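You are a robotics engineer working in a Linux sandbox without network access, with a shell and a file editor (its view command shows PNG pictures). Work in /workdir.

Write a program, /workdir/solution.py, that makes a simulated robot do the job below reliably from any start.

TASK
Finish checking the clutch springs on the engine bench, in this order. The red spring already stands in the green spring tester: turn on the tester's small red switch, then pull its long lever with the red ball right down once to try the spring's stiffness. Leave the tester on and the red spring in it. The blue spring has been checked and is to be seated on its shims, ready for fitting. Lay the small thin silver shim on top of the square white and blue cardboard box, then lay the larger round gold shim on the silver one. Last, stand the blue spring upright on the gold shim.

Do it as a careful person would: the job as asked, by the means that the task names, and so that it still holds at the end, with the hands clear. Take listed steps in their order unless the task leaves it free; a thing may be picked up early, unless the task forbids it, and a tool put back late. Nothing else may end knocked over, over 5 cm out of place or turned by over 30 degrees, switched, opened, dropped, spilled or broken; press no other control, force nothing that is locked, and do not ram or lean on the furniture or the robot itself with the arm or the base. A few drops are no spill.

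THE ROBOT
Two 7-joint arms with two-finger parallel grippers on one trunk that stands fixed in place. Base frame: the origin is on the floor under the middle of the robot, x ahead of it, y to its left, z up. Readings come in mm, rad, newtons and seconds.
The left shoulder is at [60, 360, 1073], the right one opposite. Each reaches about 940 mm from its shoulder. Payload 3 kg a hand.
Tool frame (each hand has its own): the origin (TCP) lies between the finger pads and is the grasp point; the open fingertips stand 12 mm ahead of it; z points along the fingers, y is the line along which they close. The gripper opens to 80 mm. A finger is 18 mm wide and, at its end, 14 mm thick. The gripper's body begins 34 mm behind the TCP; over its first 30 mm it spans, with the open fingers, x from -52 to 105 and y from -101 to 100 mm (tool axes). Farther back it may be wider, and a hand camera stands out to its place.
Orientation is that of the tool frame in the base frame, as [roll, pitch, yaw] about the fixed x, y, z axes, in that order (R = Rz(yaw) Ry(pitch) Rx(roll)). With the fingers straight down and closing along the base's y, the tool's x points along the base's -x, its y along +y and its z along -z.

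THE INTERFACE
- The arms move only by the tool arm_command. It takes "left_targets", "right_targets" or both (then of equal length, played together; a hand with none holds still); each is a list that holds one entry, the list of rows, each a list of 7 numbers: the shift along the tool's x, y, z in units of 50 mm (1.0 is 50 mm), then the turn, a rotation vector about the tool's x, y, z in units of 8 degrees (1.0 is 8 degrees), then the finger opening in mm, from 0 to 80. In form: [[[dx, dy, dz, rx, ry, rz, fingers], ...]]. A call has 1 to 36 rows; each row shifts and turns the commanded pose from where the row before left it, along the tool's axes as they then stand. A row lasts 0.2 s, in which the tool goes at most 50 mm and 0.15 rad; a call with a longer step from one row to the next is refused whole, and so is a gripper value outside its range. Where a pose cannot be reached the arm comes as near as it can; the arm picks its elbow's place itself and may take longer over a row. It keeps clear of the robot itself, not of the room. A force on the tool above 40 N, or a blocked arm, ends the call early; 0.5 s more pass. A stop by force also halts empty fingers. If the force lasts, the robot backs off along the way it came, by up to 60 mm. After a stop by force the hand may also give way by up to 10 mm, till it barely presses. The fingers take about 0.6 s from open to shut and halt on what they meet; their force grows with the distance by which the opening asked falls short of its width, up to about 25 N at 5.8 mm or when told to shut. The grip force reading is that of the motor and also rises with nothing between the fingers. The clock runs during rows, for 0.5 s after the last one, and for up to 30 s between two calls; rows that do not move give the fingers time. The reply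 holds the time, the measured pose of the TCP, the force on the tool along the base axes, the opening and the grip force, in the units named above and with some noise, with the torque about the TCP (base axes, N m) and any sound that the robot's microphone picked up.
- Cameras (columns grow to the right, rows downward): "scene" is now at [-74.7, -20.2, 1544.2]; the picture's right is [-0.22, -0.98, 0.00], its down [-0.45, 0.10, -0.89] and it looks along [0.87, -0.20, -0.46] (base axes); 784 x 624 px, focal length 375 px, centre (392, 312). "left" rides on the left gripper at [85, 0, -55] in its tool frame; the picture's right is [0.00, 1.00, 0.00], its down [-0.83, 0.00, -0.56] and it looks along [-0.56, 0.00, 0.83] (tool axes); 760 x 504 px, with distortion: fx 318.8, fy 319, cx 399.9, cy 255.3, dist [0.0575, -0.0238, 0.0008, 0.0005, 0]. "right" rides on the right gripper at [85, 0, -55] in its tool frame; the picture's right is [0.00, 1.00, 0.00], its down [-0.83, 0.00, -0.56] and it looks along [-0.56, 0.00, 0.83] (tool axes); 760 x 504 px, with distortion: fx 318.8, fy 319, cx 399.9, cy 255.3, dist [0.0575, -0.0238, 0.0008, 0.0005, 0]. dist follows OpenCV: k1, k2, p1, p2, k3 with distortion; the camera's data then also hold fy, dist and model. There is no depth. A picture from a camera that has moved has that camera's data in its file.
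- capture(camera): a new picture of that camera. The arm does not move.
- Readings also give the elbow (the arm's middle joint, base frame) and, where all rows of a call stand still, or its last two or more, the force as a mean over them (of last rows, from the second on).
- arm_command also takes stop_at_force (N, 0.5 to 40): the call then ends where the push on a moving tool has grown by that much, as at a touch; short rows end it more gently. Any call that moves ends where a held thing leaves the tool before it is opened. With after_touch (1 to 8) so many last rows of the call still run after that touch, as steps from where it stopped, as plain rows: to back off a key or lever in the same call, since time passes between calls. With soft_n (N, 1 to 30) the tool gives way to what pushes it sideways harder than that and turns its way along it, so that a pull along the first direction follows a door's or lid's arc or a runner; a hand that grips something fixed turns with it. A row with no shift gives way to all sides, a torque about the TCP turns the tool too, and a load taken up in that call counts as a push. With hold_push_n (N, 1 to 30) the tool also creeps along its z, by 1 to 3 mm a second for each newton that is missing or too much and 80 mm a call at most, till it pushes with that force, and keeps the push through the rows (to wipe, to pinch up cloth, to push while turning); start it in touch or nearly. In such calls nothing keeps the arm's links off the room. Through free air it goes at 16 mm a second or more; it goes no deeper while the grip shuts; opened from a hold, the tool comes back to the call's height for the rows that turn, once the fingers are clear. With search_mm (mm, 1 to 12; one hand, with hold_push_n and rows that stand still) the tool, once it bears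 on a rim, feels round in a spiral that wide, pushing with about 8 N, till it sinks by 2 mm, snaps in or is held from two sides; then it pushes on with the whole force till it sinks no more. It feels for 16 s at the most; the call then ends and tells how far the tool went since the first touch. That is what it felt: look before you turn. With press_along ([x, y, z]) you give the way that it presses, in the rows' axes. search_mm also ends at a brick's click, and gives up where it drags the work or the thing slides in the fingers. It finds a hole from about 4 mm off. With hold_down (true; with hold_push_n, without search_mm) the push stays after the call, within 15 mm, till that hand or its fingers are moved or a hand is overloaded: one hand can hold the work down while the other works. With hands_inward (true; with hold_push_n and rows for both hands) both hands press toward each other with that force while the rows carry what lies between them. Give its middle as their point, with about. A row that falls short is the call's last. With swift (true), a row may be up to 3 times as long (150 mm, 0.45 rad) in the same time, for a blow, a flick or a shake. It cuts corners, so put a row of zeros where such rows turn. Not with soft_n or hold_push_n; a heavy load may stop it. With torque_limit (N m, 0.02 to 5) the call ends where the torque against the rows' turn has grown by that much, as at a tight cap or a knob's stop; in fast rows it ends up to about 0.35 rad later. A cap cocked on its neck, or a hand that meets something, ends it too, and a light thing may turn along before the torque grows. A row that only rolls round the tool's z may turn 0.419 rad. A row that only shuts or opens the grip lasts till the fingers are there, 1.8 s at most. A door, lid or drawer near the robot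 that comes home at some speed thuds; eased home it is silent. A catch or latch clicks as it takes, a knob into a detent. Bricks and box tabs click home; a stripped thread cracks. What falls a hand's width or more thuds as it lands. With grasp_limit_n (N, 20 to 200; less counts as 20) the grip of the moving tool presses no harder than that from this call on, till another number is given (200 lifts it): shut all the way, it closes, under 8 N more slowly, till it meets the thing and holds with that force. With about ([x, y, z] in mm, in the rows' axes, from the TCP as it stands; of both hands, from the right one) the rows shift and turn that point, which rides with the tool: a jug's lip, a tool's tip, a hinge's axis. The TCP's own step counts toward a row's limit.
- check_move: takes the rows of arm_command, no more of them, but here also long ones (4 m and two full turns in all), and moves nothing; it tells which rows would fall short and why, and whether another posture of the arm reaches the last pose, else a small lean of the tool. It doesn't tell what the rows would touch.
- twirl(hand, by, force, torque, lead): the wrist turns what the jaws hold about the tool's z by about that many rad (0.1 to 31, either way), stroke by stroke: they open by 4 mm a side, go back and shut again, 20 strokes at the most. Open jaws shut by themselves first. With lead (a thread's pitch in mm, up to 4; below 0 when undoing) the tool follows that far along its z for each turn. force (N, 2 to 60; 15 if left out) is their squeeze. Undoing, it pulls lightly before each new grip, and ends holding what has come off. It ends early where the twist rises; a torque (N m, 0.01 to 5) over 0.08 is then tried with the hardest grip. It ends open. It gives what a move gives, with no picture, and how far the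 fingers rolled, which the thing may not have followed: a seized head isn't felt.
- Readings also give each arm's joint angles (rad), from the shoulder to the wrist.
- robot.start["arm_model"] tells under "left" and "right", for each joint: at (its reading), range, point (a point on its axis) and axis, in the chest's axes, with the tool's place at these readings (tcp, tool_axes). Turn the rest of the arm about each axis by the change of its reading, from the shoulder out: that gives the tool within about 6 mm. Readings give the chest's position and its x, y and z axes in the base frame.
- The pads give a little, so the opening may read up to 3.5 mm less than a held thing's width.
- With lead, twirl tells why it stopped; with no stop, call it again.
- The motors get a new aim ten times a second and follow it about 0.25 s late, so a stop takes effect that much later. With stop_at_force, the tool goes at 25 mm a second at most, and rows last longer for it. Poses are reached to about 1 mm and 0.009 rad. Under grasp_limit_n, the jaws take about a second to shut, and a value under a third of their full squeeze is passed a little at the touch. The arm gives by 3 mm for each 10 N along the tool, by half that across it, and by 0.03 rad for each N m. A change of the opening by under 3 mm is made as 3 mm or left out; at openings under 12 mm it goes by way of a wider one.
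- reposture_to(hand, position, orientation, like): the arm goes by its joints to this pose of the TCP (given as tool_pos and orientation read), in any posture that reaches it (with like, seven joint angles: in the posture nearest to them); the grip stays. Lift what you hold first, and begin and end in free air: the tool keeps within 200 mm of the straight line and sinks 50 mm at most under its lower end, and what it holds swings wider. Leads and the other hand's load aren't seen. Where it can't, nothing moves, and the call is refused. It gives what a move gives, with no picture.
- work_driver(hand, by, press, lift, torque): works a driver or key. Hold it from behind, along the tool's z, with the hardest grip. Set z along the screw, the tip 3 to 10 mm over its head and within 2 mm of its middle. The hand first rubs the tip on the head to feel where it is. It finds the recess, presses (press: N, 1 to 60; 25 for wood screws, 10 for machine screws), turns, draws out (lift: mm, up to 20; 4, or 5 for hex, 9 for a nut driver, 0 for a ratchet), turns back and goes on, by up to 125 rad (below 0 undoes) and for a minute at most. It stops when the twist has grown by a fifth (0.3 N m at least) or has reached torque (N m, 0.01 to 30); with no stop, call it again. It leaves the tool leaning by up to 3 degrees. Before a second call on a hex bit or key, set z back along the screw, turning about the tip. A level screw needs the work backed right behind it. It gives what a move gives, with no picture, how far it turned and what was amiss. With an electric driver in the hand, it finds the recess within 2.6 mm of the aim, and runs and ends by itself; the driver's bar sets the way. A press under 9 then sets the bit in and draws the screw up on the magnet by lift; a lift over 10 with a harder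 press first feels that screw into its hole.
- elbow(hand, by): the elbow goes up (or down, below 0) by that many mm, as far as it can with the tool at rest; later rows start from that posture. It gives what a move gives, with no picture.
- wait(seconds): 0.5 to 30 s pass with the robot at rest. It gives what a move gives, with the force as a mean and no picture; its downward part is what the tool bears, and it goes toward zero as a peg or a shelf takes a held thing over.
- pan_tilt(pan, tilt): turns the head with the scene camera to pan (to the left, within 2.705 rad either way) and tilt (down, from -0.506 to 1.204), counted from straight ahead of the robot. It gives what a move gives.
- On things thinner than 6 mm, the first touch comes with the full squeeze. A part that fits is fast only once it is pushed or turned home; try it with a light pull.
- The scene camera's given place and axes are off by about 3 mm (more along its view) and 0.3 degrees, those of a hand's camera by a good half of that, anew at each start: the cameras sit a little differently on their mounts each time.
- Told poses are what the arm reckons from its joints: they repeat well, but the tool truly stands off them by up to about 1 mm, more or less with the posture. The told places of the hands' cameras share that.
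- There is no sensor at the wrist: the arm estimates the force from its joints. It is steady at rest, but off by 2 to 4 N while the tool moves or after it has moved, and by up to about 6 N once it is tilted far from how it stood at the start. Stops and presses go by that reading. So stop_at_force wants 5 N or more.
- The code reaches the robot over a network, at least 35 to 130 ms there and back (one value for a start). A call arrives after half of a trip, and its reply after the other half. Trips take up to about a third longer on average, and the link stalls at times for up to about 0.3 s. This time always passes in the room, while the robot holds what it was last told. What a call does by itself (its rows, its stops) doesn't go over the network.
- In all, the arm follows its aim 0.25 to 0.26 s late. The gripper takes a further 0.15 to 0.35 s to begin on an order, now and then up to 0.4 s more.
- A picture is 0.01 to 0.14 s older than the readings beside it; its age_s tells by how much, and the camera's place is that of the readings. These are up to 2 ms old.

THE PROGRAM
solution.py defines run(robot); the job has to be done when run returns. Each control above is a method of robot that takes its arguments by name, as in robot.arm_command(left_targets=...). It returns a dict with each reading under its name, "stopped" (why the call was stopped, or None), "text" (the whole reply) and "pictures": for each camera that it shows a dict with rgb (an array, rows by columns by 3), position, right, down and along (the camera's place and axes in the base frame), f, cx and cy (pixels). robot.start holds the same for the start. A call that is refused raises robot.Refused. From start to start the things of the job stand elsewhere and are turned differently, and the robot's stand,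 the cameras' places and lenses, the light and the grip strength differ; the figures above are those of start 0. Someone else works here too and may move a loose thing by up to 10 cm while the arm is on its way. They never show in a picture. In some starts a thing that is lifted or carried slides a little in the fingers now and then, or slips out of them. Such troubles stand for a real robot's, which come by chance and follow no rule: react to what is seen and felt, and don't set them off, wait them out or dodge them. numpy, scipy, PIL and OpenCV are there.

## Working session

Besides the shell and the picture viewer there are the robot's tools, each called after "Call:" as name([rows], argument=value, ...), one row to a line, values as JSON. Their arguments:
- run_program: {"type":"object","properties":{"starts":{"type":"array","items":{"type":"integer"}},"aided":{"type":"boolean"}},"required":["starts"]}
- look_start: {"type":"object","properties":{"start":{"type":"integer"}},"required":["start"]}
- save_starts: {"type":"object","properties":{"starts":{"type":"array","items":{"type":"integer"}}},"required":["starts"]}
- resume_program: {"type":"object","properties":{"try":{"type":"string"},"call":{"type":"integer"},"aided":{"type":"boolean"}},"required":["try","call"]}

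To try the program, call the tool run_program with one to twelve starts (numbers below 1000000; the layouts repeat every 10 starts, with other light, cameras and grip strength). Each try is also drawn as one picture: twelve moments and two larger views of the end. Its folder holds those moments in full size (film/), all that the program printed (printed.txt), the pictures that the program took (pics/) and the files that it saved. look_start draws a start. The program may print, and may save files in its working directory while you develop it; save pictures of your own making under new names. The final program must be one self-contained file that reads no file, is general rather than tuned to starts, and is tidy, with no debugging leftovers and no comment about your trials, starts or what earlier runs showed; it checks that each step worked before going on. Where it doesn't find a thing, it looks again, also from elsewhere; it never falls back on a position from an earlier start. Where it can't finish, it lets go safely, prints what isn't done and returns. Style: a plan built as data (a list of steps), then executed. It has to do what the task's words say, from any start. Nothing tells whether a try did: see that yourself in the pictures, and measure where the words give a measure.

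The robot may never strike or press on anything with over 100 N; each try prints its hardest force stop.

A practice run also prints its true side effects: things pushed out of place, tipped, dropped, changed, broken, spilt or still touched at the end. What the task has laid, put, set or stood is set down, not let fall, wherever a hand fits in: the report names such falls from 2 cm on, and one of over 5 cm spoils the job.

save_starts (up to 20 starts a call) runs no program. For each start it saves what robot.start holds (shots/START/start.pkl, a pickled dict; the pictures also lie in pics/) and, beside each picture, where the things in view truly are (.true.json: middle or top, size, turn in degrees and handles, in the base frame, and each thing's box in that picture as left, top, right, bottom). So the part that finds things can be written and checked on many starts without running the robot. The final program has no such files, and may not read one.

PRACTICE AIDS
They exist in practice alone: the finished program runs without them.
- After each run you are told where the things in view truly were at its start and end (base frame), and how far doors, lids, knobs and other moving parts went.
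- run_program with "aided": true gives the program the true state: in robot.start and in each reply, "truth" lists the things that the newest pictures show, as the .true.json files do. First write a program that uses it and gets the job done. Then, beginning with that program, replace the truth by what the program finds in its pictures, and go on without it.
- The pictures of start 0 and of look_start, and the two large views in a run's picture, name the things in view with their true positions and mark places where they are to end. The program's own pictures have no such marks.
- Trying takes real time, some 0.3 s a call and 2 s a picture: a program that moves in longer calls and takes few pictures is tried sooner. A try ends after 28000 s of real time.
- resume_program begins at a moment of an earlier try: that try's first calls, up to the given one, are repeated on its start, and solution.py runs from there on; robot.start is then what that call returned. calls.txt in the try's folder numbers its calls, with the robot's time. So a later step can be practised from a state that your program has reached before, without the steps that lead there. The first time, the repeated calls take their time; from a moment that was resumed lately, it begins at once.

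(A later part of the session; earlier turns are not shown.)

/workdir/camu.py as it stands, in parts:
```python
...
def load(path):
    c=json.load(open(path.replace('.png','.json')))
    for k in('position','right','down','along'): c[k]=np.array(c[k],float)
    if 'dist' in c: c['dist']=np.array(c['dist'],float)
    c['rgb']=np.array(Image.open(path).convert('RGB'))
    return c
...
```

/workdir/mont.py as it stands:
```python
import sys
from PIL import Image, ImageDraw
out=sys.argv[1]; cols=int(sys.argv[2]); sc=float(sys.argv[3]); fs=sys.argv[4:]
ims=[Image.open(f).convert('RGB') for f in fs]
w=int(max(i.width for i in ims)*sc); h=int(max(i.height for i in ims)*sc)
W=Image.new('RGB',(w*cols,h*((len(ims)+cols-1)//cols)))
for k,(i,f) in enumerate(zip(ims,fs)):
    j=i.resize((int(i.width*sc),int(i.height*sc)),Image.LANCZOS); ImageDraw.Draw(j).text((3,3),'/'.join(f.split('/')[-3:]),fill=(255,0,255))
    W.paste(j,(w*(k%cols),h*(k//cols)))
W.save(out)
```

Call:
run_program(starts=[1,2,3,4,5,6,7,8,9,10], aided=true)

```text
start 1: the program ran to its end; ended at 100 s after 81 calls; force stops 0; side effects: none; picture: runs/009_start1/film.png
truly, at the start (base frame, mm): spring tester switch middle [718.0, -170.0, 902.0], turned to 0.0 degrees (shut 0.0, open 90.0); spring tester lever middle [822.0, -165.0, 1183.0], turned to -0.0 degrees (shut 0.0, open 80.0); 2.00 mm valve shim middle [660.0, -137.0, 881.0], turned -149.0 degrees; clutch kit box middle [685.0, 92.0, 905.0], turned -132.0 degrees; ride height shim middle [482.0, 155.0, 883.0], turned -77.0 degrees; clutch spring middle [475.0, -101.0, 892.0], turned -7.0 degrees
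truly, at the end (base frame, mm): spring tester switch middle [718.0, -170.0, 902.0], turned to 0.0 degrees (shut 0.0, open 90.0); spring tester lever middle [822.0, -165.0, 1183.0], turned to -0.0 degrees (shut 0.0, open 80.0); clutch kit box middle [685.0, 92.0, 905.0], turned -132.0 degrees; ride height shim middle [686.0, 92.0, 935.0], turned -77.0 degrees; clutch spring middle [686.0, 91.0, 950.0], turned 18.0 degrees; upper coils middle [686.0, 91.0, 975.0], slid to -0.0 (shut 0.0, open 14.0); spring tester ram middle [830.0, -120.0, 1069.0], slid to -0.0 (shut 0.0, open 55.0); upper coils middle [830.0, -120.0, 967.0], slid to -0.0 (shut 0.0, open 14.0); clutch spring middle [830.0, -120.0, 942.0], turned 90.0 degrees; ink pad middle [716.0, 440.0, 888.0], turned -90.0 degrees; 2.85 drawer middle [992.0, 84.0, 1054.0], slid to -0.0 (shut 0.0, open 115.0); 3.15 drawer middle [992.0, 84.0, 1127.0], slid to 0.0 (shut 0.0, open 115.0); 2.80 drawer middle [992.0, 182.0, 1054.0], slid to 0.0 (shut 0.0, open 115.0); 3.10 drawer middle [992.0, 182.0, 1127.0], slid to -0.0 (shut 0.0, open 115.0); valves drawer middle [637.0, 285.0, 724.0], slid to 0.0 (shut 0.0, open 377.0); 2.55 drawer middle [992.0, 84.0, 981.0], slid to -0.0 (shut 0.0, open 115.0)
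truly, parts that move: spring tester switch turns from 0 (shut) to 90 (open) degrees: 0 at the start, 0 to 0 on the way, 0 at the end; spring tester lever turns from 0 (shut) to 80 (open) degrees: -0 at the start, -0 to -0 on the way, -0 at the end; upper coils slides from 0 (shut) to 14 (open) mm: -0 at the start, -0 to -0 on the way, -0 at the end; spring tester ram slides from 0 (shut) to 55 (open) mm: -0 at the start, -0 to -0 on the way, -0 at the end; keys drawer slides from 0 (shut) to 377 (open) mm: 0 at the start, 0 to 0 on the way, 0 at the end; spanners drawer slides from 0 (shut) to 377 (open) mm: 0 at the start, 0 to 0 on the way, 0 at the end; 2.55 drawer slides from 0 (shut) to 115 (open) mm: -0 at the start, -0 to -0 on the way, -0 at the end; 2.85 drawer slides from 0 (shut) to 115 (open) mm: -0 at the start, -0 to -0 on the way, -0 at the end
2.00 mm  z0 893.3 w 23.0 23.0 tilt 0 | w 23.0 tilt 0 | dz -0.2 [ 0.  0. 26.]
ride hei z0 893.1 w 38.1 38.1 tilt 1 | w 38.1 tilt 0 | dz -0.1 [ 0.  0. 30.]
clutch s z0 902.8 w 34.6 34.6 tilt 0 | w 34.6 tilt 0 | dz 0.0 [ 1. -1. 45.]

start 2: the program ran to its end; ended at 106 s after 88 calls; force stops 1, the hardest at 40 N; side effects: none; picture: runs/009_start2/film.png
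truly, at the start (base frame, mm): spring tester switch middle [768.0, -170.0, 902.0], turned to 0.0 degrees (shut 0.0, open 90.0); spring tester lever middle [872.0, -165.0, 1183.0], turned to -0.0 degrees (shut 0.0, open 80.0); 2.00 mm valve shim middle [642.0, 123.0, 881.0], turned 145.0 degrees; clutch kit box middle [786.0, 119.0, 905.0], turned -158.0 degrees; ride height shim middle [680.0, 421.0, 883.0], turned 107.0 degrees; clutch spring middle [530.0, -69.0, 892.0], turned -10.0 degrees
truly, at the end (base frame, mm): spring tester switch middle [768.0, -170.0, 902.0], turned to 0.0 degrees (shut 0.0, open 90.0); spring tester lever middle [872.0, -165.0, 1183.0], turned to -0.0 degrees (shut 0.0, open 80.0); 2.00 mm valve shim middle [776.0, 112.0, 931.0], turned 162.0 degrees; clutch kit box middle [786.0, 119.0, 905.0], turned -158.0 degrees; ride height shim middle [786.0, 119.0, 935.0], turned 85.0 degrees; clutch spring middle [789.0, 120.0, 950.0], turned -19.0 degrees; upper coils middle [791.0, 121.0, 975.0], slid to -0.0 (shut 0.0, open 14.0); spring tester ram middle [880.0, -120.0, 1069.0], slid to -0.0 (shut 0.0, open 55.0); 2.80 drawer middle [1042.0, 183.0, 1054.0], slid to 0.0 (shut 0.0, open 115.0); upper coils middle [880.0, -120.0, 967.0], slid to -0.0 (shut 0.0, open 14.0); 2.85 drawer middle [1042.0, 84.0, 1054.0], slid to -0.0 (shut 0.0, open 115.0); 3.10 drawer middle [1042.0, 183.0, 1127.0], slid to -0.0 (shut 0.0, open 115.0); 3.15 drawer middle [1042.0, 84.0, 1127.0], slid to 0.0 (shut 0.0, open 115.0); clutch spring middle [880.0, -120.0, 942.0], turned 90.0 degrees; 2.50 drawer middle [1042.0, 183.0, 981.0], slid to 0.0 (shut 0.0, open 115.0); 2.55 drawer middle [1042.0, 84.0, 981.0], slid to -0.0 (shut 0.0, open 115.0)
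truly, parts that move: spring tester switch turns from 0 (shut) to 90 (open) degrees: 0 at the start, 0 to 0 on the way, 0 at the end; spring tester lever turns from 0 (shut) to 80 (open) degrees: -0 at the start, -0 to -0 on the way, -0 at the end; upper coils slides from 0 (shut) to 14 (open) mm: -0 at the start, -0 to -0 on the way, -0 at the end; spring tester ram slides from 0 (shut) to 55 (open) mm: -0 at the start, -0 to -0 on the way, -0 at the end; keys drawer slides from 0 (shut) to 377 (open) mm: 0 at the start, 0 to 0 on the way, 0 at the end; spanners drawer slides from 0 (shut) to 377 (open) mm: 0 at the start, 0 to 0 on the way, 0 at the end; 2.55 drawer slides from 0 (shut) to 115 (open) mm: -0 at the start, -0 to -0 on the way, -0 at the end; 2.85 drawer slides from 0 (shut) to 115 (open) mm: -0 at the start, -0 to -0 on the way, -0 at the end
2.00 mm  z0 893.5 w 22.9 22.9 tilt 0 | w 0.0 tilt 0 | 2.00 mm  z0 943.3 w 22.9 22.9 tilt 1 | w 0.0 tilt 0 | ride hei z0 893.3 w 38.5 38.5 tilt 1 | w 38.5 tilt 1 | dz 0.0 [ 0.  0. 30.]
clutch s z0 903.2 w 33.7 24.4 tilt 0 | w 24.4 tilt 0 | dz 1.3 [ 3.  1. 45.]

start 3: the program ran to its end; ended at 99 s after 81 calls; force stops 0; side effects: none; picture: runs/009_start3/film.png
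truly, at the start (base frame, mm): spring tester switch middle [718.0, -170.0, 902.0], turned to 0.0 degrees (shut 0.0, open 90.0); spring tester lever middle [822.0, -165.0, 1183.0], turned to -0.0 degrees (shut 0.0, open 80.0); 2.00 mm valve shim middle [605.0, 195.0, 881.0], turned 164.0 degrees; clutch kit box middle [752.0, 109.0, 905.0], turned 20.0 degrees; ride height shim middle [646.0, 377.0, 883.0], turned 118.0 degrees; clutch spring middle [587.0, -89.0, 892.0], turned 43.0 degrees
truly, at the end (base frame, mm): spring tester switch middle [718.0, -170.0, 902.0], turned to 0.0 degrees (shut 0.0, open 90.0); spring tester lever middle [822.0, -165.0, 1183.0], turned to -0.0 degrees (shut 0.0, open 80.0); clutch kit box middle [752.0, 109.0, 905.0], turned 20.0 degrees; ride height shim middle [753.0, 109.0, 935.0], turned 97.0 degrees; clutch spring middle [753.0, 109.0, 950.0], turned 70.0 degrees; upper coils middle [753.0, 109.0, 975.0], slid to -0.0 (shut 0.0, open 14.0); spring tester ram middle [830.0, -120.0, 1069.0], slid to -0.0 (shut 0.0, open 55.0); upper coils middle [830.0, -120.0, 967.0], slid to -0.0 (shut 0.0, open 14.0); 2.80 drawer middle [992.0, 182.0, 1054.0], slid to 0.0 (shut 0.0, open 115.0); 2.85 drawer middle [992.0, 84.0, 1054.0], slid to -0.0 (shut 0.0, open 115.0); 3.10 drawer middle [992.0, 182.0, 1127.0], slid to -0.0 (shut 0.0, open 115.0); 3.15 drawer middle [992.0, 84.0, 1127.0], slid to 0.0 (shut 0.0, open 115.0); clutch spring middle [830.0, -120.0, 942.0], turned 90.0 degrees; 2.50 drawer middle [992.0, 182.0, 981.0], slid to 0.0 (shut 0.0, open 115.0); 2.55 drawer middle [992.0, 84.0, 981.0], slid to -0.0 (shut 0.0, open 115.0); 2.75 drawer middle [992.0, 281.0, 1054.0], slid to 0.0 (shut 0.0, open 115.0)
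truly, parts that move: spring tester switch turns from 0 (shut) to 90 (open) degrees: 0 at the start, 0 to 0 on the way, 0 at the end; spring tester lever turns from 0 (shut) to 80 (open) degrees: -0 at the start, -0 to -0 on the way, -0 at the end; upper coils slides from 0 (shut) to 14 (open) mm: -0 at the start, -0 to -0 on the way, -0 at the end; spring tester ram slides from 0 (shut) to 55 (open) mm: -0 at the start, -0 to -0 on the way, -0 at the end; keys drawer slides from 0 (shut) to 377 (open) mm: 0 at the start, 0 to 0 on the way, 0 at the end; spanners drawer slides from 0 (shut) to 377 (open) mm: 0 at the start, 0 to 0 on the way, 0 at the end; 2.55 drawer slides from 0 (shut) to 115 (open) mm: -0 at the start, -0 to -0 on the way, -0 at the end; 2.85 drawer slides from 0 (shut) to 115 (open) mm: -0 at the start, -0 to -0 on the way, -0 at the end
2.00 mm  z0 893.5 w 23.0 23.0 tilt 0 | w 23.0 tilt 0 | dz -0.1 [ 0.  0. 26.]
ride hei z0 893.4 w 38.2 38.2 tilt 0 | w 37.8 tilt 0 | dz 0.1 [ 1.  0. 30.]
clutch s z0 902.6 w 24.8 24.8 tilt 0 | w 24.8 tilt 0 | dz -0.2 [ 1.  0. 45.]

start 4: the program ran to its end; ended at 101 s after 81 calls; force stops 0; side effects: none; picture: runs/009_start4/film.png
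truly, at the start (base frame, mm): spring tester switch middle [718.0, -170.0, 902.0], turned to 0.0 degrees (shut 0.0, open 90.0); spring tester lever middle [822.0, -165.0, 1183.0], turned to -0.0 degrees (shut 0.0, open 80.0); 2.00 mm valve shim middle [613.0, 188.0, 881.0], turned 22.0 degrees; clutch kit box middle [795.0, 71.0, 905.0], turned 104.0 degrees; ride height shim middle [484.0, 99.0, 883.0], turned 21.0 degrees; clutch spring middle [685.0, -94.0, 892.0], turned 55.0 degrees
truly, at the end (base frame, mm): spring tester switch middle [718.0, -170.0, 902.0], turned to 0.0 degrees (shut 0.0, open 90.0); spring tester lever middle [822.0, -165.0, 1183.0], turned to -0.0 degrees (shut 0.0, open 80.0); clutch kit box middle [795.0, 71.0, 905.0], turned 104.0 degrees; ride height shim middle [796.0, 70.0, 935.0], turned 31.0 degrees; clutch spring middle [796.0, 70.0, 950.0], turned 69.0 degrees; upper coils middle [796.0, 70.0, 975.0], slid to -0.0 (shut 0.0, open 14.0); spring tester ram middle [830.0, -120.0, 1069.0], slid to -0.0 (shut 0.0, open 55.0); upper coils middle [830.0, -120.0, 967.0], slid to -0.0 (shut 0.0, open 14.0); 2.85 drawer middle [992.0, 84.0, 1054.0], slid to -0.0 (shut 0.0, open 115.0); 3.15 drawer middle [992.0, 84.0, 1127.0], slid to 0.0 (shut 0.0, open 115.0); clutch spring middle [830.0, -120.0, 942.0], turned 90.0 degrees; 2.80 drawer middle [992.0, 182.0, 1054.0], slid to 0.0 (shut 0.0, open 115.0); 3.10 drawer middle [992.0, 182.0, 1127.0], slid to -0.0 (shut 0.0, open 115.0); 2.55 drawer middle [992.0, 84.0, 981.0], slid to -0.0 (shut 0.0, open 115.0); 2.50 drawer middle [992.0, 182.0, 981.0], slid to 0.0 (shut 0.0, open 115.0); 2.25 drawer middle [992.0, 84.0, 908.0], slid to -0.0 (shut 0.0, open 115.0)
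truly, parts that move: spring tester switch turns from 0 (shut) to 90 (open) degrees: 0 at the start, 0 to 0 on the way, 0 at the end; spring tester lever turns from 0 (shut) to 80 (open) degrees: -0 at the start, -0 to -0 on the way, -0 at the end; upper coils slides from 0 (shut) to 14 (open) mm: -0 at the start, -0 to -0 on the way, -0 at the end; spring tester ram slides from 0 (shut) to 55 (open) mm: -0 at the start, -0 to -0 on the way, -0 at the end; keys drawer slides from 0 (shut) to 377 (open) mm: 0 at the start, 0 to 0 on the way, 0 at the end; spanners drawer slides from 0 (shut) to 377 (open) mm: 0 at the start, 0 to 0 on the way, 0 at the end; 2.55 drawer slides from 0 (shut) to 115 (open) mm: -0 at the start, -0 to -0 on the way, -0 at the end; 2.85 drawer slides from 0 (shut) to 115 (open) mm: -0 at the start, -0 to -0 on the way, -0 at the end
2.00 mm  z0 893.3 w 22.9 22.9 tilt 0 | w 22.9 tilt 0 | dz 0.1 [ 0.  0. 26.]
ride hei z0 893.4 w 37.7 37.7 tilt 0 | w 37.7 tilt 1 | dz -0.2 [ 1. -1. 30.]
clutch s z0 903.4 w 24.4 24.4 tilt 0 | w 24.4 tilt 0 | dz -0.1 [ 1. -1. 45.]

start 5: the program ran to its end; ended at 103 s after 90 calls; force stops 0; side effects: job card was pushed out of place; picture: runs/009_start5/film.png
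truly, at the start (base frame, mm): spring tester switch middle [718.0, -120.0, 902.0], turned to 0.0 degrees (shut 0.0, open 90.0); spring tester lever middle [822.0, -115.0, 1183.0], turned to -0.0 degrees (shut 0.0, open 80.0); 2.00 mm valve shim middle [598.0, 126.0, 881.0], turned 13.0 degrees; clutch kit box middle [792.0, 260.0, 905.0], turned -82.0 degrees; ride height shim middle [640.0, 467.0, 883.0], turned -171.0 degrees; clutch spring middle [509.0, 53.0, 892.0], turned -9.0 degrees
truly, at the end (base frame, mm): spring tester switch middle [718.0, -120.0, 902.0], turned to 0.0 degrees (shut 0.0, open 90.0); spring tester lever middle [822.0, -115.0, 1183.0], turned to -0.0 degrees (shut 0.0, open 80.0); 2.00 mm valve shim middle [793.0, 260.0, 931.0], turned 21.0 degrees; clutch kit box middle [792.0, 260.0, 905.0], turned -82.0 degrees; ride height shim middle [640.0, 433.0, 883.0], turned -180.0 degrees; clutch spring middle [792.0, 261.0, 944.0], turned -7.0 degrees; upper coils middle [792.0, 261.0, 969.0], slid to -0.0 (shut 0.0, open 14.0); 2.80 drawer middle [992.0, 232.0, 1054.0], slid to 0.0 (shut 0.0, open 115.0); 3.10 drawer middle [992.0, 232.0, 1127.0], slid to -0.0 (shut 0.0, open 115.0); 2.75 drawer middle [992.0, 331.0, 1054.0], slid to 0.0 (shut 0.0, open 115.0); 2.50 drawer middle [992.0, 232.0, 981.0], slid to 0.0 (shut 0.0, open 115.0); 2.45 drawer middle [992.0, 331.0, 981.0], slid to -0.0 (shut 0.0, open 115.0); ink pad middle [801.0, 490.0, 888.0], turned -90.0 degrees; 2.85 drawer middle [992.0, 134.0, 1054.0], slid to -0.0 (shut 0.0, open 115.0); 3.15 drawer middle [992.0, 134.0, 1127.0], slid to 0.0 (shut 0.0, open 115.0); 2.70 drawer middle [992.0, 429.0, 1054.0], slid to 0.0 (shut 0.0, open 115.0)
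truly, parts that move: spring tester switch turns from 0 (shut) to 90 (open) degrees: 0 at the start, 0 to 0 on the way, 0 at the end; spring tester lever turns from 0 (shut) to 80 (open) degrees: -0 at the start, -0 to -0 on the way, -0 at the end; upper coils slides from 0 (shut) to 14 (open) mm: -0 at the start, -0 to -0 on the way, -0 at the end; spring tester ram slides from 0 (shut) to 55 (open) mm: -0 at the start, -0 to -0 on the way, -0 at the end; keys drawer slides from 0 (shut) to 377 (open) mm: 0 at the start, 0 to 0 on the way, 0 at the end; spanners drawer slides from 0 (shut) to 377 (open) mm: 0 at the start, 0 to 0 on the way, 0 at the end; 2.55 drawer slides from 0 (shut) to 115 (open) mm: -0 at the start, -0 to -0 on the way, -0 at the end; 2.85 drawer slides from 0 (shut) to 115 (open) mm: -0 at the start, -0 to -0 on the way, -0 at the end
2.00 mm  z0 892.6 w 23.0 23.0 tilt 1 | w 23.0 tilt 1 | dz -0.1 [ 1.  0. 26.]
ride hei z0 901.4 w 0.0 0.0 tilt 0 | ride hei z0 901.6 w 0.0 0.0 tilt 0 | moved clutch spring
clutch s z0 902.6 w 24.7 24.7 tilt 1 | w 24.7 tilt 1 | dz -5.4 [ 0.  1. 39.]

start 6: the program ran to its end; ended at 104 s after 87 calls; force stops 0; side effects: none; picture: runs/009_start6/film.png
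truly, at the start (base frame, mm): spring tester switch middle [768.0, -120.0, 902.0], turned to 0.0 degrees (shut 0.0, open 90.0); spring tester lever middle [872.0, -115.0, 1183.0], turned to -0.0 degrees (shut 0.0, open 80.0); 2.00 mm valve shim middle [540.0, 45.0, 881.0], turned 93.0 degrees; clutch kit box middle [730.0, 227.0, 905.0], turned 25.0 degrees; ride height shim middle [589.0, 257.0, 883.0], turned -118.0 degrees; clutch spring middle [598.0, -11.0, 892.0], turned -168.0 degrees
truly, at the end (base frame, mm): spring tester switch middle [768.0, -120.0, 902.0], turned to 0.0 degrees (shut 0.0, open 90.0); spring tester lever middle [872.0, -115.0, 1183.0], turned to -0.0 degrees (shut 0.0, open 80.0); clutch kit box middle [730.0, 227.0, 905.0], turned 25.0 degrees; ride height shim middle [730.0, 227.0, 935.0], turned -118.0 degrees; clutch spring middle [730.0, 226.0, 950.0], turned -148.0 degrees; upper coils middle [730.0, 226.0, 975.0], slid to -0.0 (shut 0.0, open 14.0); ink pad middle [790.0, 446.0, 888.0], turned -90.0 degrees; job card pad middle [600.0, 526.0, 884.0], turned -94.0 degrees; valves drawer middle [687.0, 335.0, 724.0], slid to 0.0 (shut 0.0, open 377.0); spring tester ram middle [880.0, -70.0, 1069.0], slid to -0.0 (shut 0.0, open 55.0); 2.80 drawer middle [1042.0, 232.0, 1054.0], slid to 0.0 (shut 0.0, open 115.0); 3.10 drawer middle [1042.0, 232.0, 1127.0], slid to -0.0 (shut 0.0, open 115.0); 2.75 drawer middle [1042.0, 331.0, 1054.0], slid to 0.0 (shut 0.0, open 115.0); 2.50 drawer middle [1042.0, 232.0, 981.0], slid to 0.0 (shut 0.0, open 115.0); upper coils middle [880.0, -70.0, 967.0], slid to -0.0 (shut 0.0, open 14.0); rubber stamp middle [800.0, 576.0, 919.0], turned -90.0 degrees
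truly, parts that move: spring tester switch turns from 0 (shut) to 90 (open) degrees: 0 at the start, 0 to 0 on the way, 0 at the end; spring tester lever turns from 0 (shut) to 80 (open) degrees: -0 at the start, -0 to -0 on the way, -0 at the end; upper coils slides from 0 (shut) to 14 (open) mm: -0 at the start, -0 to -0 on the way, -0 at the end; spring tester ram slides from 0 (shut) to 55 (open) mm: -0 at the start, -0 to -0 on the way, -0 at the end; keys drawer slides from 0 (shut) to 377 (open) mm: 0 at the start, 0 to 0 on the way, 0 at the end; spanners drawer slides from 0 (shut) to 377 (open) mm: 0 at the start, 0 to 0 on the way, 0 at the end; 2.55 drawer slides from 0 (shut) to 115 (open) mm: -0 at the start, -0 to -0 on the way, -0 at the end; 2.85 drawer slides from 0 (shut) to 115 (open) mm: -0 at the start, -0 to -0 on the way, -0 at the end
2.00 mm  z0 893.6 w 23.1 23.1 tilt 0 | w 23.1 tilt 1 | dz -0.4 [ 0.  0. 26.]
ride hei z0 893.4 w 38.8 38.8 tilt 0 | w 38.8 tilt 0 | dz -0.2 [ 0.  0. 30.]
moved clutch spring
clutch s z0 903.0 w 34.9 34.9 tilt 0 | w 34.9 tilt 0 | dz -0.3 [ 0. -1. 45.]

start 7: the program ran to its end; ended at 112 s after 92 calls; force stops 0; side effects: clutch spring tipped; picture: runs/009_start7/film.png
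truly, at the start (base frame, mm): spring tester switch middle [768.0, -170.0, 902.0], turned to 0.0 degrees (shut 0.0, open 90.0); spring tester lever middle [872.0, -165.0, 1183.0], turned to -0.0 degrees (shut 0.0, open 80.0); 2.00 mm valve shim middle [692.0, 130.0, 881.0], turned -15.0 degrees; clutch kit box middle [850.0, 256.0, 905.0], turned 97.0 degrees; ride height shim middle [718.0, 194.0, 883.0], turned 10.0 degrees; clutch spring middle [620.0, -95.0, 892.0], turned -139.0 degrees
truly, at the end (base frame, mm): spring tester switch middle [768.0, -170.0, 902.0], turned to 0.0 degrees (shut 0.0, open 90.0); spring tester lever middle [872.0, -165.0, 1183.0], turned to -0.0 degrees (shut 0.0, open 80.0); clutch kit box middle [850.0, 256.0, 905.0], turned 97.0 degrees; ride height shim middle [850.0, 256.0, 935.0], turned 17.0 degrees; clutch spring middle [851.0, 256.0, 950.0], turned -98.0 degrees; upper coils middle [876.0, 253.0, 950.0], slid to -0.0 (shut 0.0, open 14.0); ink pad middle [845.0, 440.0, 888.0], turned -90.0 degrees; 2.75 drawer middle [1042.0, 281.0, 1054.0], slid to 0.0 (shut 0.0, open 115.0); 3.05 drawer middle [1042.0, 281.0, 1127.0], slid to -0.0 (shut 0.0, open 115.0); 2.80 drawer middle [1042.0, 183.0, 1054.0], slid to 0.0 (shut 0.0, open 115.0); 3.10 drawer middle [1042.0, 183.0, 1127.0], slid to -0.0 (shut 0.0, open 115.0); 2.45 drawer middle [1042.0, 281.0, 981.0], slid to -0.0 (shut 0.0, open 115.0); 2.70 drawer middle [1042.0, 380.0, 1054.0], slid to 0.0 (shut 0.0, open 115.0); 2.50 drawer middle [1042.0, 183.0, 981.0], slid to 0.0 (shut 0.0, open 115.0); 2.40 drawer middle [1042.0, 380.0, 981.0], slid to 0.0 (shut 0.0, open 115.0); 2.15 drawer middle [1042.0, 281.0, 908.0], slid to -0.0 (shut 0.0, open 115.0)
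truly, parts that move: spring tester switch turns from 0 (shut) to 90 (open) degrees: 0 at the start, 0 to 0 on the way, 0 at the end; spring tester lever turns from 0 (shut) to 80 (open) degrees: -0 at the start, -0 to -0 on the way, -0 at the end; upper coils slides from 0 (shut) to 14 (open) mm: -0 at the start, -0 to -0 on the way, -0 at the end; spring tester ram slides from 0 (shut) to 55 (open) mm: -0 at the start, -0 to -0 on the way, -0 at the end; keys drawer slides from 0 (shut) to 377 (open) mm: 0 at the start, 0 to 0 on the way, 0 at the end; spanners drawer slides from 0 (shut) to 377 (open) mm: 0 at the start, 0 to 0 on the way, 0 at the end; 2.55 drawer slides from 0 (shut) to 115 (open) mm: -0 at the start, -0 to -0 on the way, -0 at the end; 2.85 drawer slides from 0 (shut) to 115 (open) mm: -0 at the start, -0 to -0 on the way, -0 at the end
2.00 mm  z0 893.4 w 23.2 23.2 tilt 0 | w 23.2 tilt 1 | dz -0.2 [ 0.  0. 26.]
ride hei z0 893.4 w 38.1 38.1 tilt 0 | w 38.1 tilt 0 | dz -0.2 [ 0.  0. 30.]
clutch s z0 903.2 w 24.6 0.0 tilt 90 | clutch s z0 902.5 w 24.3 24.3 tilt 90 | w 24.3 tilt 90 | dz 0.8 [ 1.  0. 45.]

start 8: the program ran to its end; ended at 99 s after 81 calls; force stops 0; side effects: none; picture: runs/009_start8/film.png
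truly, at the start (base frame, mm): spring tester switch middle [718.0, -220.0, 902.0], turned to 0.0 degrees (shut 0.0, open 90.0); spring tester lever middle [822.0, -215.0, 1183.0], turned to -0.0 degrees (shut 0.0, open 80.0); 2.00 mm valve shim middle [588.0, 105.0, 881.0], turned -72.0 degrees; clutch kit box middle [781.0, 56.0, 905.0], turned 24.0 degrees; ride height shim middle [658.0, 229.0, 883.0], turned 92.0 degrees; clutch spring middle [654.0, -162.0, 892.0], turned 131.0 degrees
truly, at the end (base frame, mm): spring tester switch middle [718.0, -220.0, 902.0], turned to 0.0 degrees (shut 0.0, open 90.0); spring tester lever middle [822.0, -215.0, 1183.0], turned to -0.0 degrees (shut 0.0, open 80.0); clutch kit box middle [781.0, 56.0, 905.0], turned 24.0 degrees; ride height shim middle [781.0, 56.0, 935.0], turned 82.0 degrees; clutch spring middle [782.0, 56.0, 950.0], turned 158.0 degrees; upper coils middle [782.0, 56.0, 975.0], slid to -0.0 (shut 0.0, open 14.0); spring tester ram middle [830.0, -170.0, 1069.0], slid to -0.0 (shut 0.0, open 55.0); 2.80 drawer middle [992.0, 133.0, 1054.0], slid to 0.0 (shut 0.0, open 115.0); 2.85 drawer middle [992.0, 34.0, 1054.0], slid to -0.0 (shut 0.0, open 115.0); 3.10 drawer middle [992.0, 133.0, 1127.0], slid to -0.0 (shut 0.0, open 115.0); 3.15 drawer middle [992.0, 34.0, 1127.0], slid to 0.0 (shut 0.0, open 115.0); 2.50 drawer middle [992.0, 133.0, 981.0], slid to 0.0 (shut 0.0, open 115.0); upper coils middle [830.0, -170.0, 967.0], slid to -0.0 (shut 0.0, open 14.0); 2.55 drawer middle [992.0, 34.0, 981.0], slid to -0.0 (shut 0.0, open 115.0); clutch spring middle [830.0, -170.0, 942.0], turned 90.0 degrees; 2.75 drawer middle [992.0, 231.0, 1054.0], slid to 0.0 (shut 0.0, open 115.0)
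truly, parts that move: spring tester switch turns from 0 (shut) to 90 (open) degrees: 0 at the start, 0 to 0 on the way, 0 at the end; spring tester lever turns from 0 (shut) to 80 (open) degrees: -0 at the start, -0 to -0 on the way, -0 at the end; upper coils slides from 0 (shut) to 14 (open) mm: -0 at the start, -0 to -0 on the way, -0 at the end; spring tester ram slides from 0 (shut) to 55 (open) mm: -0 at the start, -0 to -0 on the way, -0 at the end; keys drawer slides from 0 (shut) to 377 (open) mm: 0 at the start, 0 to 0 on the way, 0 at the end; spanners drawer slides from 0 (shut) to 377 (open) mm: 0 at the start, 0 to 0 on the way, 0 at the end; 2.55 drawer slides from 0 (shut) to 115 (open) mm: -0 at the start, -0 to -0 on the way, -0 at the end; 2.85 drawer slides from 0 (shut) to 115 (open) mm: -0 at the start, -0 to -0 on the way, -0 at the end
2.00 mm  z0 893.6 w 22.9 22.9 tilt 1 | w 22.9 tilt 1 | dz 0.1 [ 1.  0. 26.]
ride hei z0 893.9 w 38.6 38.6 tilt 0 | w 38.6 tilt 0 | dz -0.2 [ 0.  0. 30.]
clutch s z0 903.1 w 24.6 24.6 tilt 0 | w 24.6 tilt 0 | dz 0.0 [ 1.  0. 45.]

start 9: the program ran to its end; ended at 108 s after 81 calls; force stops 0; side effects: 2.00 mm valve shim was let fall 2 cm into its place; picture: runs/009_start9/film.png
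truly, at the start (base frame, mm): spring tester switch middle [718.0, -120.0, 902.0], turned to 0.0 degrees (shut 0.0, open 90.0); spring tester lever middle [822.0, -115.0, 1183.0], turned to -0.0 degrees (shut 0.0, open 80.0); 2.00 mm valve shim middle [519.0, 94.0, 881.0], turned 21.0 degrees; clutch kit box middle [752.0, 304.0, 905.0], turned -132.0 degrees; ride height shim middle [622.0, 76.0, 883.0], turned 24.0 degrees; clutch spring middle [645.0, -43.0, 892.0], turned 32.0 degrees
truly, at the end (base frame, mm): spring tester switch middle [718.0, -120.0, 902.0], turned to 0.0 degrees (shut 0.0, open 90.0); spring tester lever middle [822.0, -115.0, 1183.0], turned to -0.0 degrees (shut 0.0, open 80.0); clutch kit box middle [752.0, 304.0, 905.0], turned -132.0 degrees; ride height shim middle [753.0, 304.0, 935.0], turned 46.0 degrees; clutch spring middle [753.0, 304.0, 950.0], turned 86.0 degrees; upper coils middle [753.0, 304.0, 975.0], slid to -0.0 (shut 0.0, open 14.0); ink pad middle [740.0, 521.0, 888.0], turned -90.0 degrees; 2.75 drawer middle [992.0, 331.0, 1054.0], slid to 0.0 (shut 0.0, open 115.0); 2.80 drawer middle [992.0, 232.0, 1054.0], slid to 0.0 (shut 0.0, open 115.0); 3.10 drawer middle [992.0, 232.0, 1127.0], slid to -0.0 (shut 0.0, open 115.0); 2.45 drawer middle [992.0, 331.0, 981.0], slid to -0.0 (shut 0.0, open 115.0); 2.70 drawer middle [992.0, 429.0, 1054.0], slid to 0.0 (shut 0.0, open 115.0); 2.50 drawer middle [992.0, 232.0, 981.0], slid to 0.0 (shut 0.0, open 115.0); 2.40 drawer middle [992.0, 429.0, 981.0], slid to 0.0 (shut 0.0, open 115.0); valves drawer middle [637.0, 335.0, 724.0], slid to 0.0 (shut 0.0, open 377.0); 2.15 drawer middle [992.0, 331.0, 908.0], slid to -0.0 (shut 0.0, open 115.0)
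truly, parts that move: spring tester switch turns from 0 (shut) to 90 (open) degrees: 0 at the start, 0 to 0 on the way, 0 at the end; spring tester lever turns from 0 (shut) to 80 (open) degrees: -0 at the start, -0 to -0 on the way, -0 at the end; upper coils slides from 0 (shut) to 14 (open) mm: -0 at the start, -0 to -0 on the way, -0 at the end; spring tester ram slides from 0 (shut) to 55 (open) mm: -0 at the start, -0 to -0 on the way, -0 at the end; keys drawer slides from 0 (shut) to 377 (open) mm: 0 at the start, 0 to 0 on the way, 0 at the end; spanners drawer slides from 0 (shut) to 377 (open) mm: 0 at the start, 0 to 0 on the way, 0 at the end; 2.55 drawer slides from 0 (shut) to 115 (open) mm: -0 at the start, -0 to -0 on the way, -0 at the end; 2.85 drawer slides from 0 (shut) to 115 (open) mm: -0 at the start, -0 to -0 on the way, -0 at the end
2.00 mm  z0 893.0 w 23.1 23.1 tilt 0 | w 23.1 tilt 1 | dz 2.0 [-5.  2. 26.]
ride hei z0 892.9 w 38.5 38.5 tilt 0 | w 38.5 tilt 0 | dz 0.1 [ 1.  0. 30.]
clutch s z0 903.1 w 32.1 32.1 tilt 0 | w 24.9 tilt 2 | dz 1.3 [ 1.  0. 45.]

start 10: the program ran to its end; ended at 105 s after 81 calls; force stops 0; side effects: none; picture: runs/009_start10/film.png
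truly, at the start (base frame, mm): spring tester switch middle [718.0, -220.0, 902.0], turned to 0.0 degrees (shut 0.0, open 90.0); spring tester lever middle [822.0, -215.0, 1183.0], turned to -0.0 degrees (shut 0.0, open 80.0); 2.00 mm valve shim middle [636.0, 173.0, 881.0], turned -163.0 degrees; clutch kit box middle [691.0, -5.0, 905.0], turned 118.0 degrees; ride height shim middle [533.0, -55.0, 883.0], turned 40.0 degrees; clutch spring middle [513.0, -182.0, 892.0], turned -101.0 degrees
truly, at the end (base frame, mm): spring tester switch middle [718.0, -220.0, 902.0], turned to 0.0 degrees (shut 0.0, open 90.0); spring tester lever middle [822.0, -215.0, 1183.0], turned to -0.0 degrees (shut 0.0, open 80.0); clutch kit box middle [691.0, -5.0, 905.0], turned 118.0 degrees; ride height shim middle [692.0, -6.0, 935.0], turned 58.0 degrees; clutch spring middle [692.0, -5.0, 950.0], turned -81.0 degrees; upper coils middle [692.0, -5.0, 975.0], slid to -0.0 (shut 0.0, open 14.0); spring tester ram middle [830.0, -170.0, 1069.0], slid to -0.0 (shut 0.0, open 55.0); upper coils middle [830.0, -170.0, 967.0], slid to -0.0 (shut 0.0, open 14.0); clutch spring middle [830.0, -170.0, 942.0], turned 90.0 degrees; 2.85 drawer middle [992.0, 34.0, 1054.0], slid to -0.0 (shut 0.0, open 115.0); 3.15 drawer middle [992.0, 34.0, 1127.0], slid to 0.0 (shut 0.0, open 115.0); exhaust valve middle [530.0, 46.0, 719.0], turned -93.0 degrees; 2.55 drawer middle [992.0, 34.0, 981.0], slid to -0.0 (shut 0.0, open 115.0); 2.80 drawer middle [992.0, 132.0, 1054.0], slid to 0.0 (shut 0.0, open 115.0); 3.10 drawer middle [992.0, 132.0, 1127.0], slid to -0.0 (shut 0.0, open 115.0); ink pad middle [740.0, 356.0, 888.0], turned -90.0 degrees
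truly, parts that move: spring tester switch turns from 0 (shut) to 90 (open) degrees: 0 at the start, 0 to 0 on the way, 0 at the end; spring tester lever turns from 0 (shut) to 80 (open) degrees: -0 at the start, -0 to -0 on the way, -0 at the end; upper coils slides from 0 (shut) to 14 (open) mm: -0 at the start, -0 to -0 on the way, -0 at the end; spring tester ram slides from 0 (shut) to 55 (open) mm: -0 at the start, -0 to -0 on the way, -0 at the end; keys drawer slides from 0 (shut) to 377 (open) mm: 0 at the start, 0 to 0 on the way, 0 at the end; spanners drawer slides from 0 (shut) to 377 (open) mm: 0 at the start, 0 to 0 on the way, 0 at the end; 2.55 drawer slides from 0 (shut) to 115 (open) mm: -0 at the start, -0 to -0 on the way, -0 at the end; 2.85 drawer slides from 0 (shut) to 115 (open) mm: -0 at the start, -0 to -0 on the way, -0 at the end
2.00 mm  z0 892.7 w 23.2 23.2 tilt 1 | w 23.2 tilt 0 | dz -0.6 [ 0.  0. 26.]
ride hei z0 894.7 w 38.2 37.8 tilt 0 | w 37.8 tilt 0 | dz 1.0 [ 1. -1. 30.]
clutch s z0 903.0 w 34.4 34.4 tilt 1 | w 34.4 tilt 0 | dz -0.5 [ 1.  0. 45.]
```

```bash
cd /workdir; cat > lg.py <<'E'
import pickle,sys,numpy as np
L=pickle.load(open(sys.argv[1]+'/log.pkl','rb')); t0=float(sys.argv[2]); t1=float(sys.argv[3]); t=0
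for e in L:
    if e[0]=='move':
        t=e[2]
        if t0<=t<=t1: print(e[1][0],t,e[3],'w',e[4],'F',e[5],[x[:130] for x in e[6]])
    elif t0<=t<=t1: print('   pic',e[1],[(x['name'][-8:],[int(v) for v in x['centre']],x.get('tilt')) for x in e[4] if x['name'] in e[1]])
E
python3 lg.py runs/009_start2 30 52; echo; python3 lg.py runs/009_start9 34 50; echo; python3 lg.py runs/009_start7 80 94; python3 mont.py v/a.png 2 1 $(ls runs/009_start5/pics/*left.png | sed -n '2p;13p')  $(ls runs/009_start7/pics/*left.png | sed -n '22p;24p')
```

```text
l 31.2 [623.2, 130.2, 999.3] w 40.0 F [1.2, 0.6, -0.3] []
   pic look 2.00 mm valve shim [('lve shim', [642, 123, 881], 0)]
l 32.5 [644.4, 122.4, 955.6] w 40.0 F [0.1, 0.4, 0.0] []
   pic hover 2.00 mm valve shim [('lve shim', [642, 123, 881], 0)]
l 34.4 [644.1, 122.6, 898.1] w 40.0 F [1.0, 0.3, 1.0] []
l 36.5 [644.2, 121.7, 893.5] w 40.0 F [0.1, 0.0, 1.2] ["stopped in row 8 (left hand): the force on the tool changed by as much as was asked; the commanded pose now lies on the row's line"]
l 37.7 [644.2, 121.7, 893.5] w 22.9 F [0.1, -0.1, 1.2] []
l 38.9 [644.0, 122.3, 913.6] w 22.9 F [1.9, -1.1, -0.4] []
l 40.2 [644.8, 122.1, 968.6] w 22.9 F [0.7, 0.7, 0.7] []
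   pic lifted 2.00 mm valve shim [('lve shim', [640, 124, 956], 0)]
l 41.9 [752.0, 121.2, 984.6] w 0.0 F [0.7, -0.2, 1.8] ['stopped in row 5 (left hand): the held thing left the tool; the commanded pose is now the measured one']
   pic over 2.00 mm valve shim [('lve shim', [713, 123, 931], 0)]
l 43.7 [657.0, 144.0, 1080.6] w 40.0 F [1.3, -0.4, 0.8] []
   pic mid 2.00 mm valve shim [('lve shim', [713, 123, 931], 0)]
l 45.2 [694.1, 128.8, 999.0] w 40.0 F [-1.1, 1.2, 0.5] []
   pic look 2.00 mm valve shim [('lve shim', [713, 123, 931], 0)]
l 46.5 [714.6, 122.3, 954.8] w 40.0 F [-0.1, 0.1, 0.6] []
   pic hover 2.00 mm valve shim [('lve shim', [713, 123, 931], 0)]
l 47.7 [714.9, 122.5, 943.3] w 40.0 F [-0.5, -0.3, 1.5] ['stopped in row 3 (left hand): the force on the tool passed its limit at 40 N (the readings are from after the stop); the commanded']
l 49.1 [714.8, 122.5, 943.3] w 40.0 F [-1.0, -0.1, 3.2] ["stopped in row 4 (left hand): the force on the tool changed by as much as was asked; the commanded pose now lies on the row's line"]
l 50.4 [714.6, 122.5, 943.5] w 22.9 F [-0.5, -0.4, 1.2] []
l 51.6 [715.8, 122.4, 963.0] w 22.9 F [0.4, 1.3, 1.0] []

l 35.6 [520.8, 93.0, 897.7] w 40.0 F [-0.4, 1.1, 1.8] []
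l 37.9 [521.2, 92.6, 893.0] w 40.0 F [0.3, 0.6, 1.5] ["stopped in row 9 (left hand): the force on the tool changed by as much as was asked; the commanded pose now lies on the row's line"]
l 39.1 [521.2, 92.5, 893.1] w 23.1 F [0.1, 0.5, 1.4] []
l 40.4 [521.2, 92.6, 913.0] w 23.1 F [0.9, -0.5, 0.1] []
l 41.8 [520.6, 93.0, 968.3] w 23.1 F [0.0, 0.7, -0.6] []
   pic lifted 2.00 mm valve shim [('lve shim', [521, 93, 956], 0)]
l 45.4 [740.9, 305.5, 987.5] w 23.1 F [-1.1, -0.1, 0.1] []
   pic over 2.00 mm valve shim [('lve shim', [741, 305, 975], 1)]
l 46.7 [750.3, 304.2, 955.4] w 0.0 F [0.0, 0.8, 0.7] ['stopped in row 4 (left hand): the held thing left the tool; the commanded pose is now the measured one']

l 80.0 [573.5, -57.7, 1081.0] w 52.9 F [0.7, 2.4, 0.2] []
   pic mid clutch spring [('h spring', [620, -95, 892], 0), ('h spring', [880, -120, 942], 0)]
l 81.5 [603.9, -82.0, 999.5] w 52.9 F [0.2, 1.7, -0.6] []
   pic look clutch spring [('h spring', [620, -95, 892], 0), ('h spring', [880, -120, 942], 0)]
l 82.8 [620.0, -95.4, 955.2] w 52.9 F [2.0, 1.6, 0.7] []
   pic hover clutch spring [('h spring', [620, -95, 892], 0), ('h spring', [880, -120, 942], 0)]
l 84.6 [619.8, -95.3, 903.2] w 52.9 F [0.4, 1.9, -1.5] []
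l 85.8 [619.8, -95.3, 903.4] w 24.6 F [0.4, 1.8, -1.3] []
l 87.0 [619.6, -94.6, 923.2] w 24.6 F [1.2, -0.3, -2.0] []
l 88.5 [620.6, -95.2, 978.7] w 0.0 F [1.6, 0.7, -0.3] ['stopped in row 4 (left hand): the held thing left the tool; the commanded pose is now the measured one']
   pic lifted clutch spring [('h spring', [644, -131, 892], 90), ('h spring', [880, -120, 942], 0)]
l 90.0 [597.7, -92.0, 1079.9] w 53.7 F [1.5, 2.3, -0.9] []
   pic mid clutch spring [('h spring', [644, -131, 892], 90), ('h spring', [880, -120, 942], 0)]
l 91.5 [629.0, -118.4, 999.4] w 53.7 F [-0.3, 1.7, -1.7] []
   pic look clutch spring [('h spring', [644, -131, 892], 90), ('h spring', [880, -120, 942], 0)]
l 92.7 [643.2, -131.3, 955.3] w 53.7 F [0.2, 2.1, -1.9] []
   pic hover clutch spring [('h spring', [644, -131, 892], 90), ('h spring', [880, -120, 942], 0)]
```

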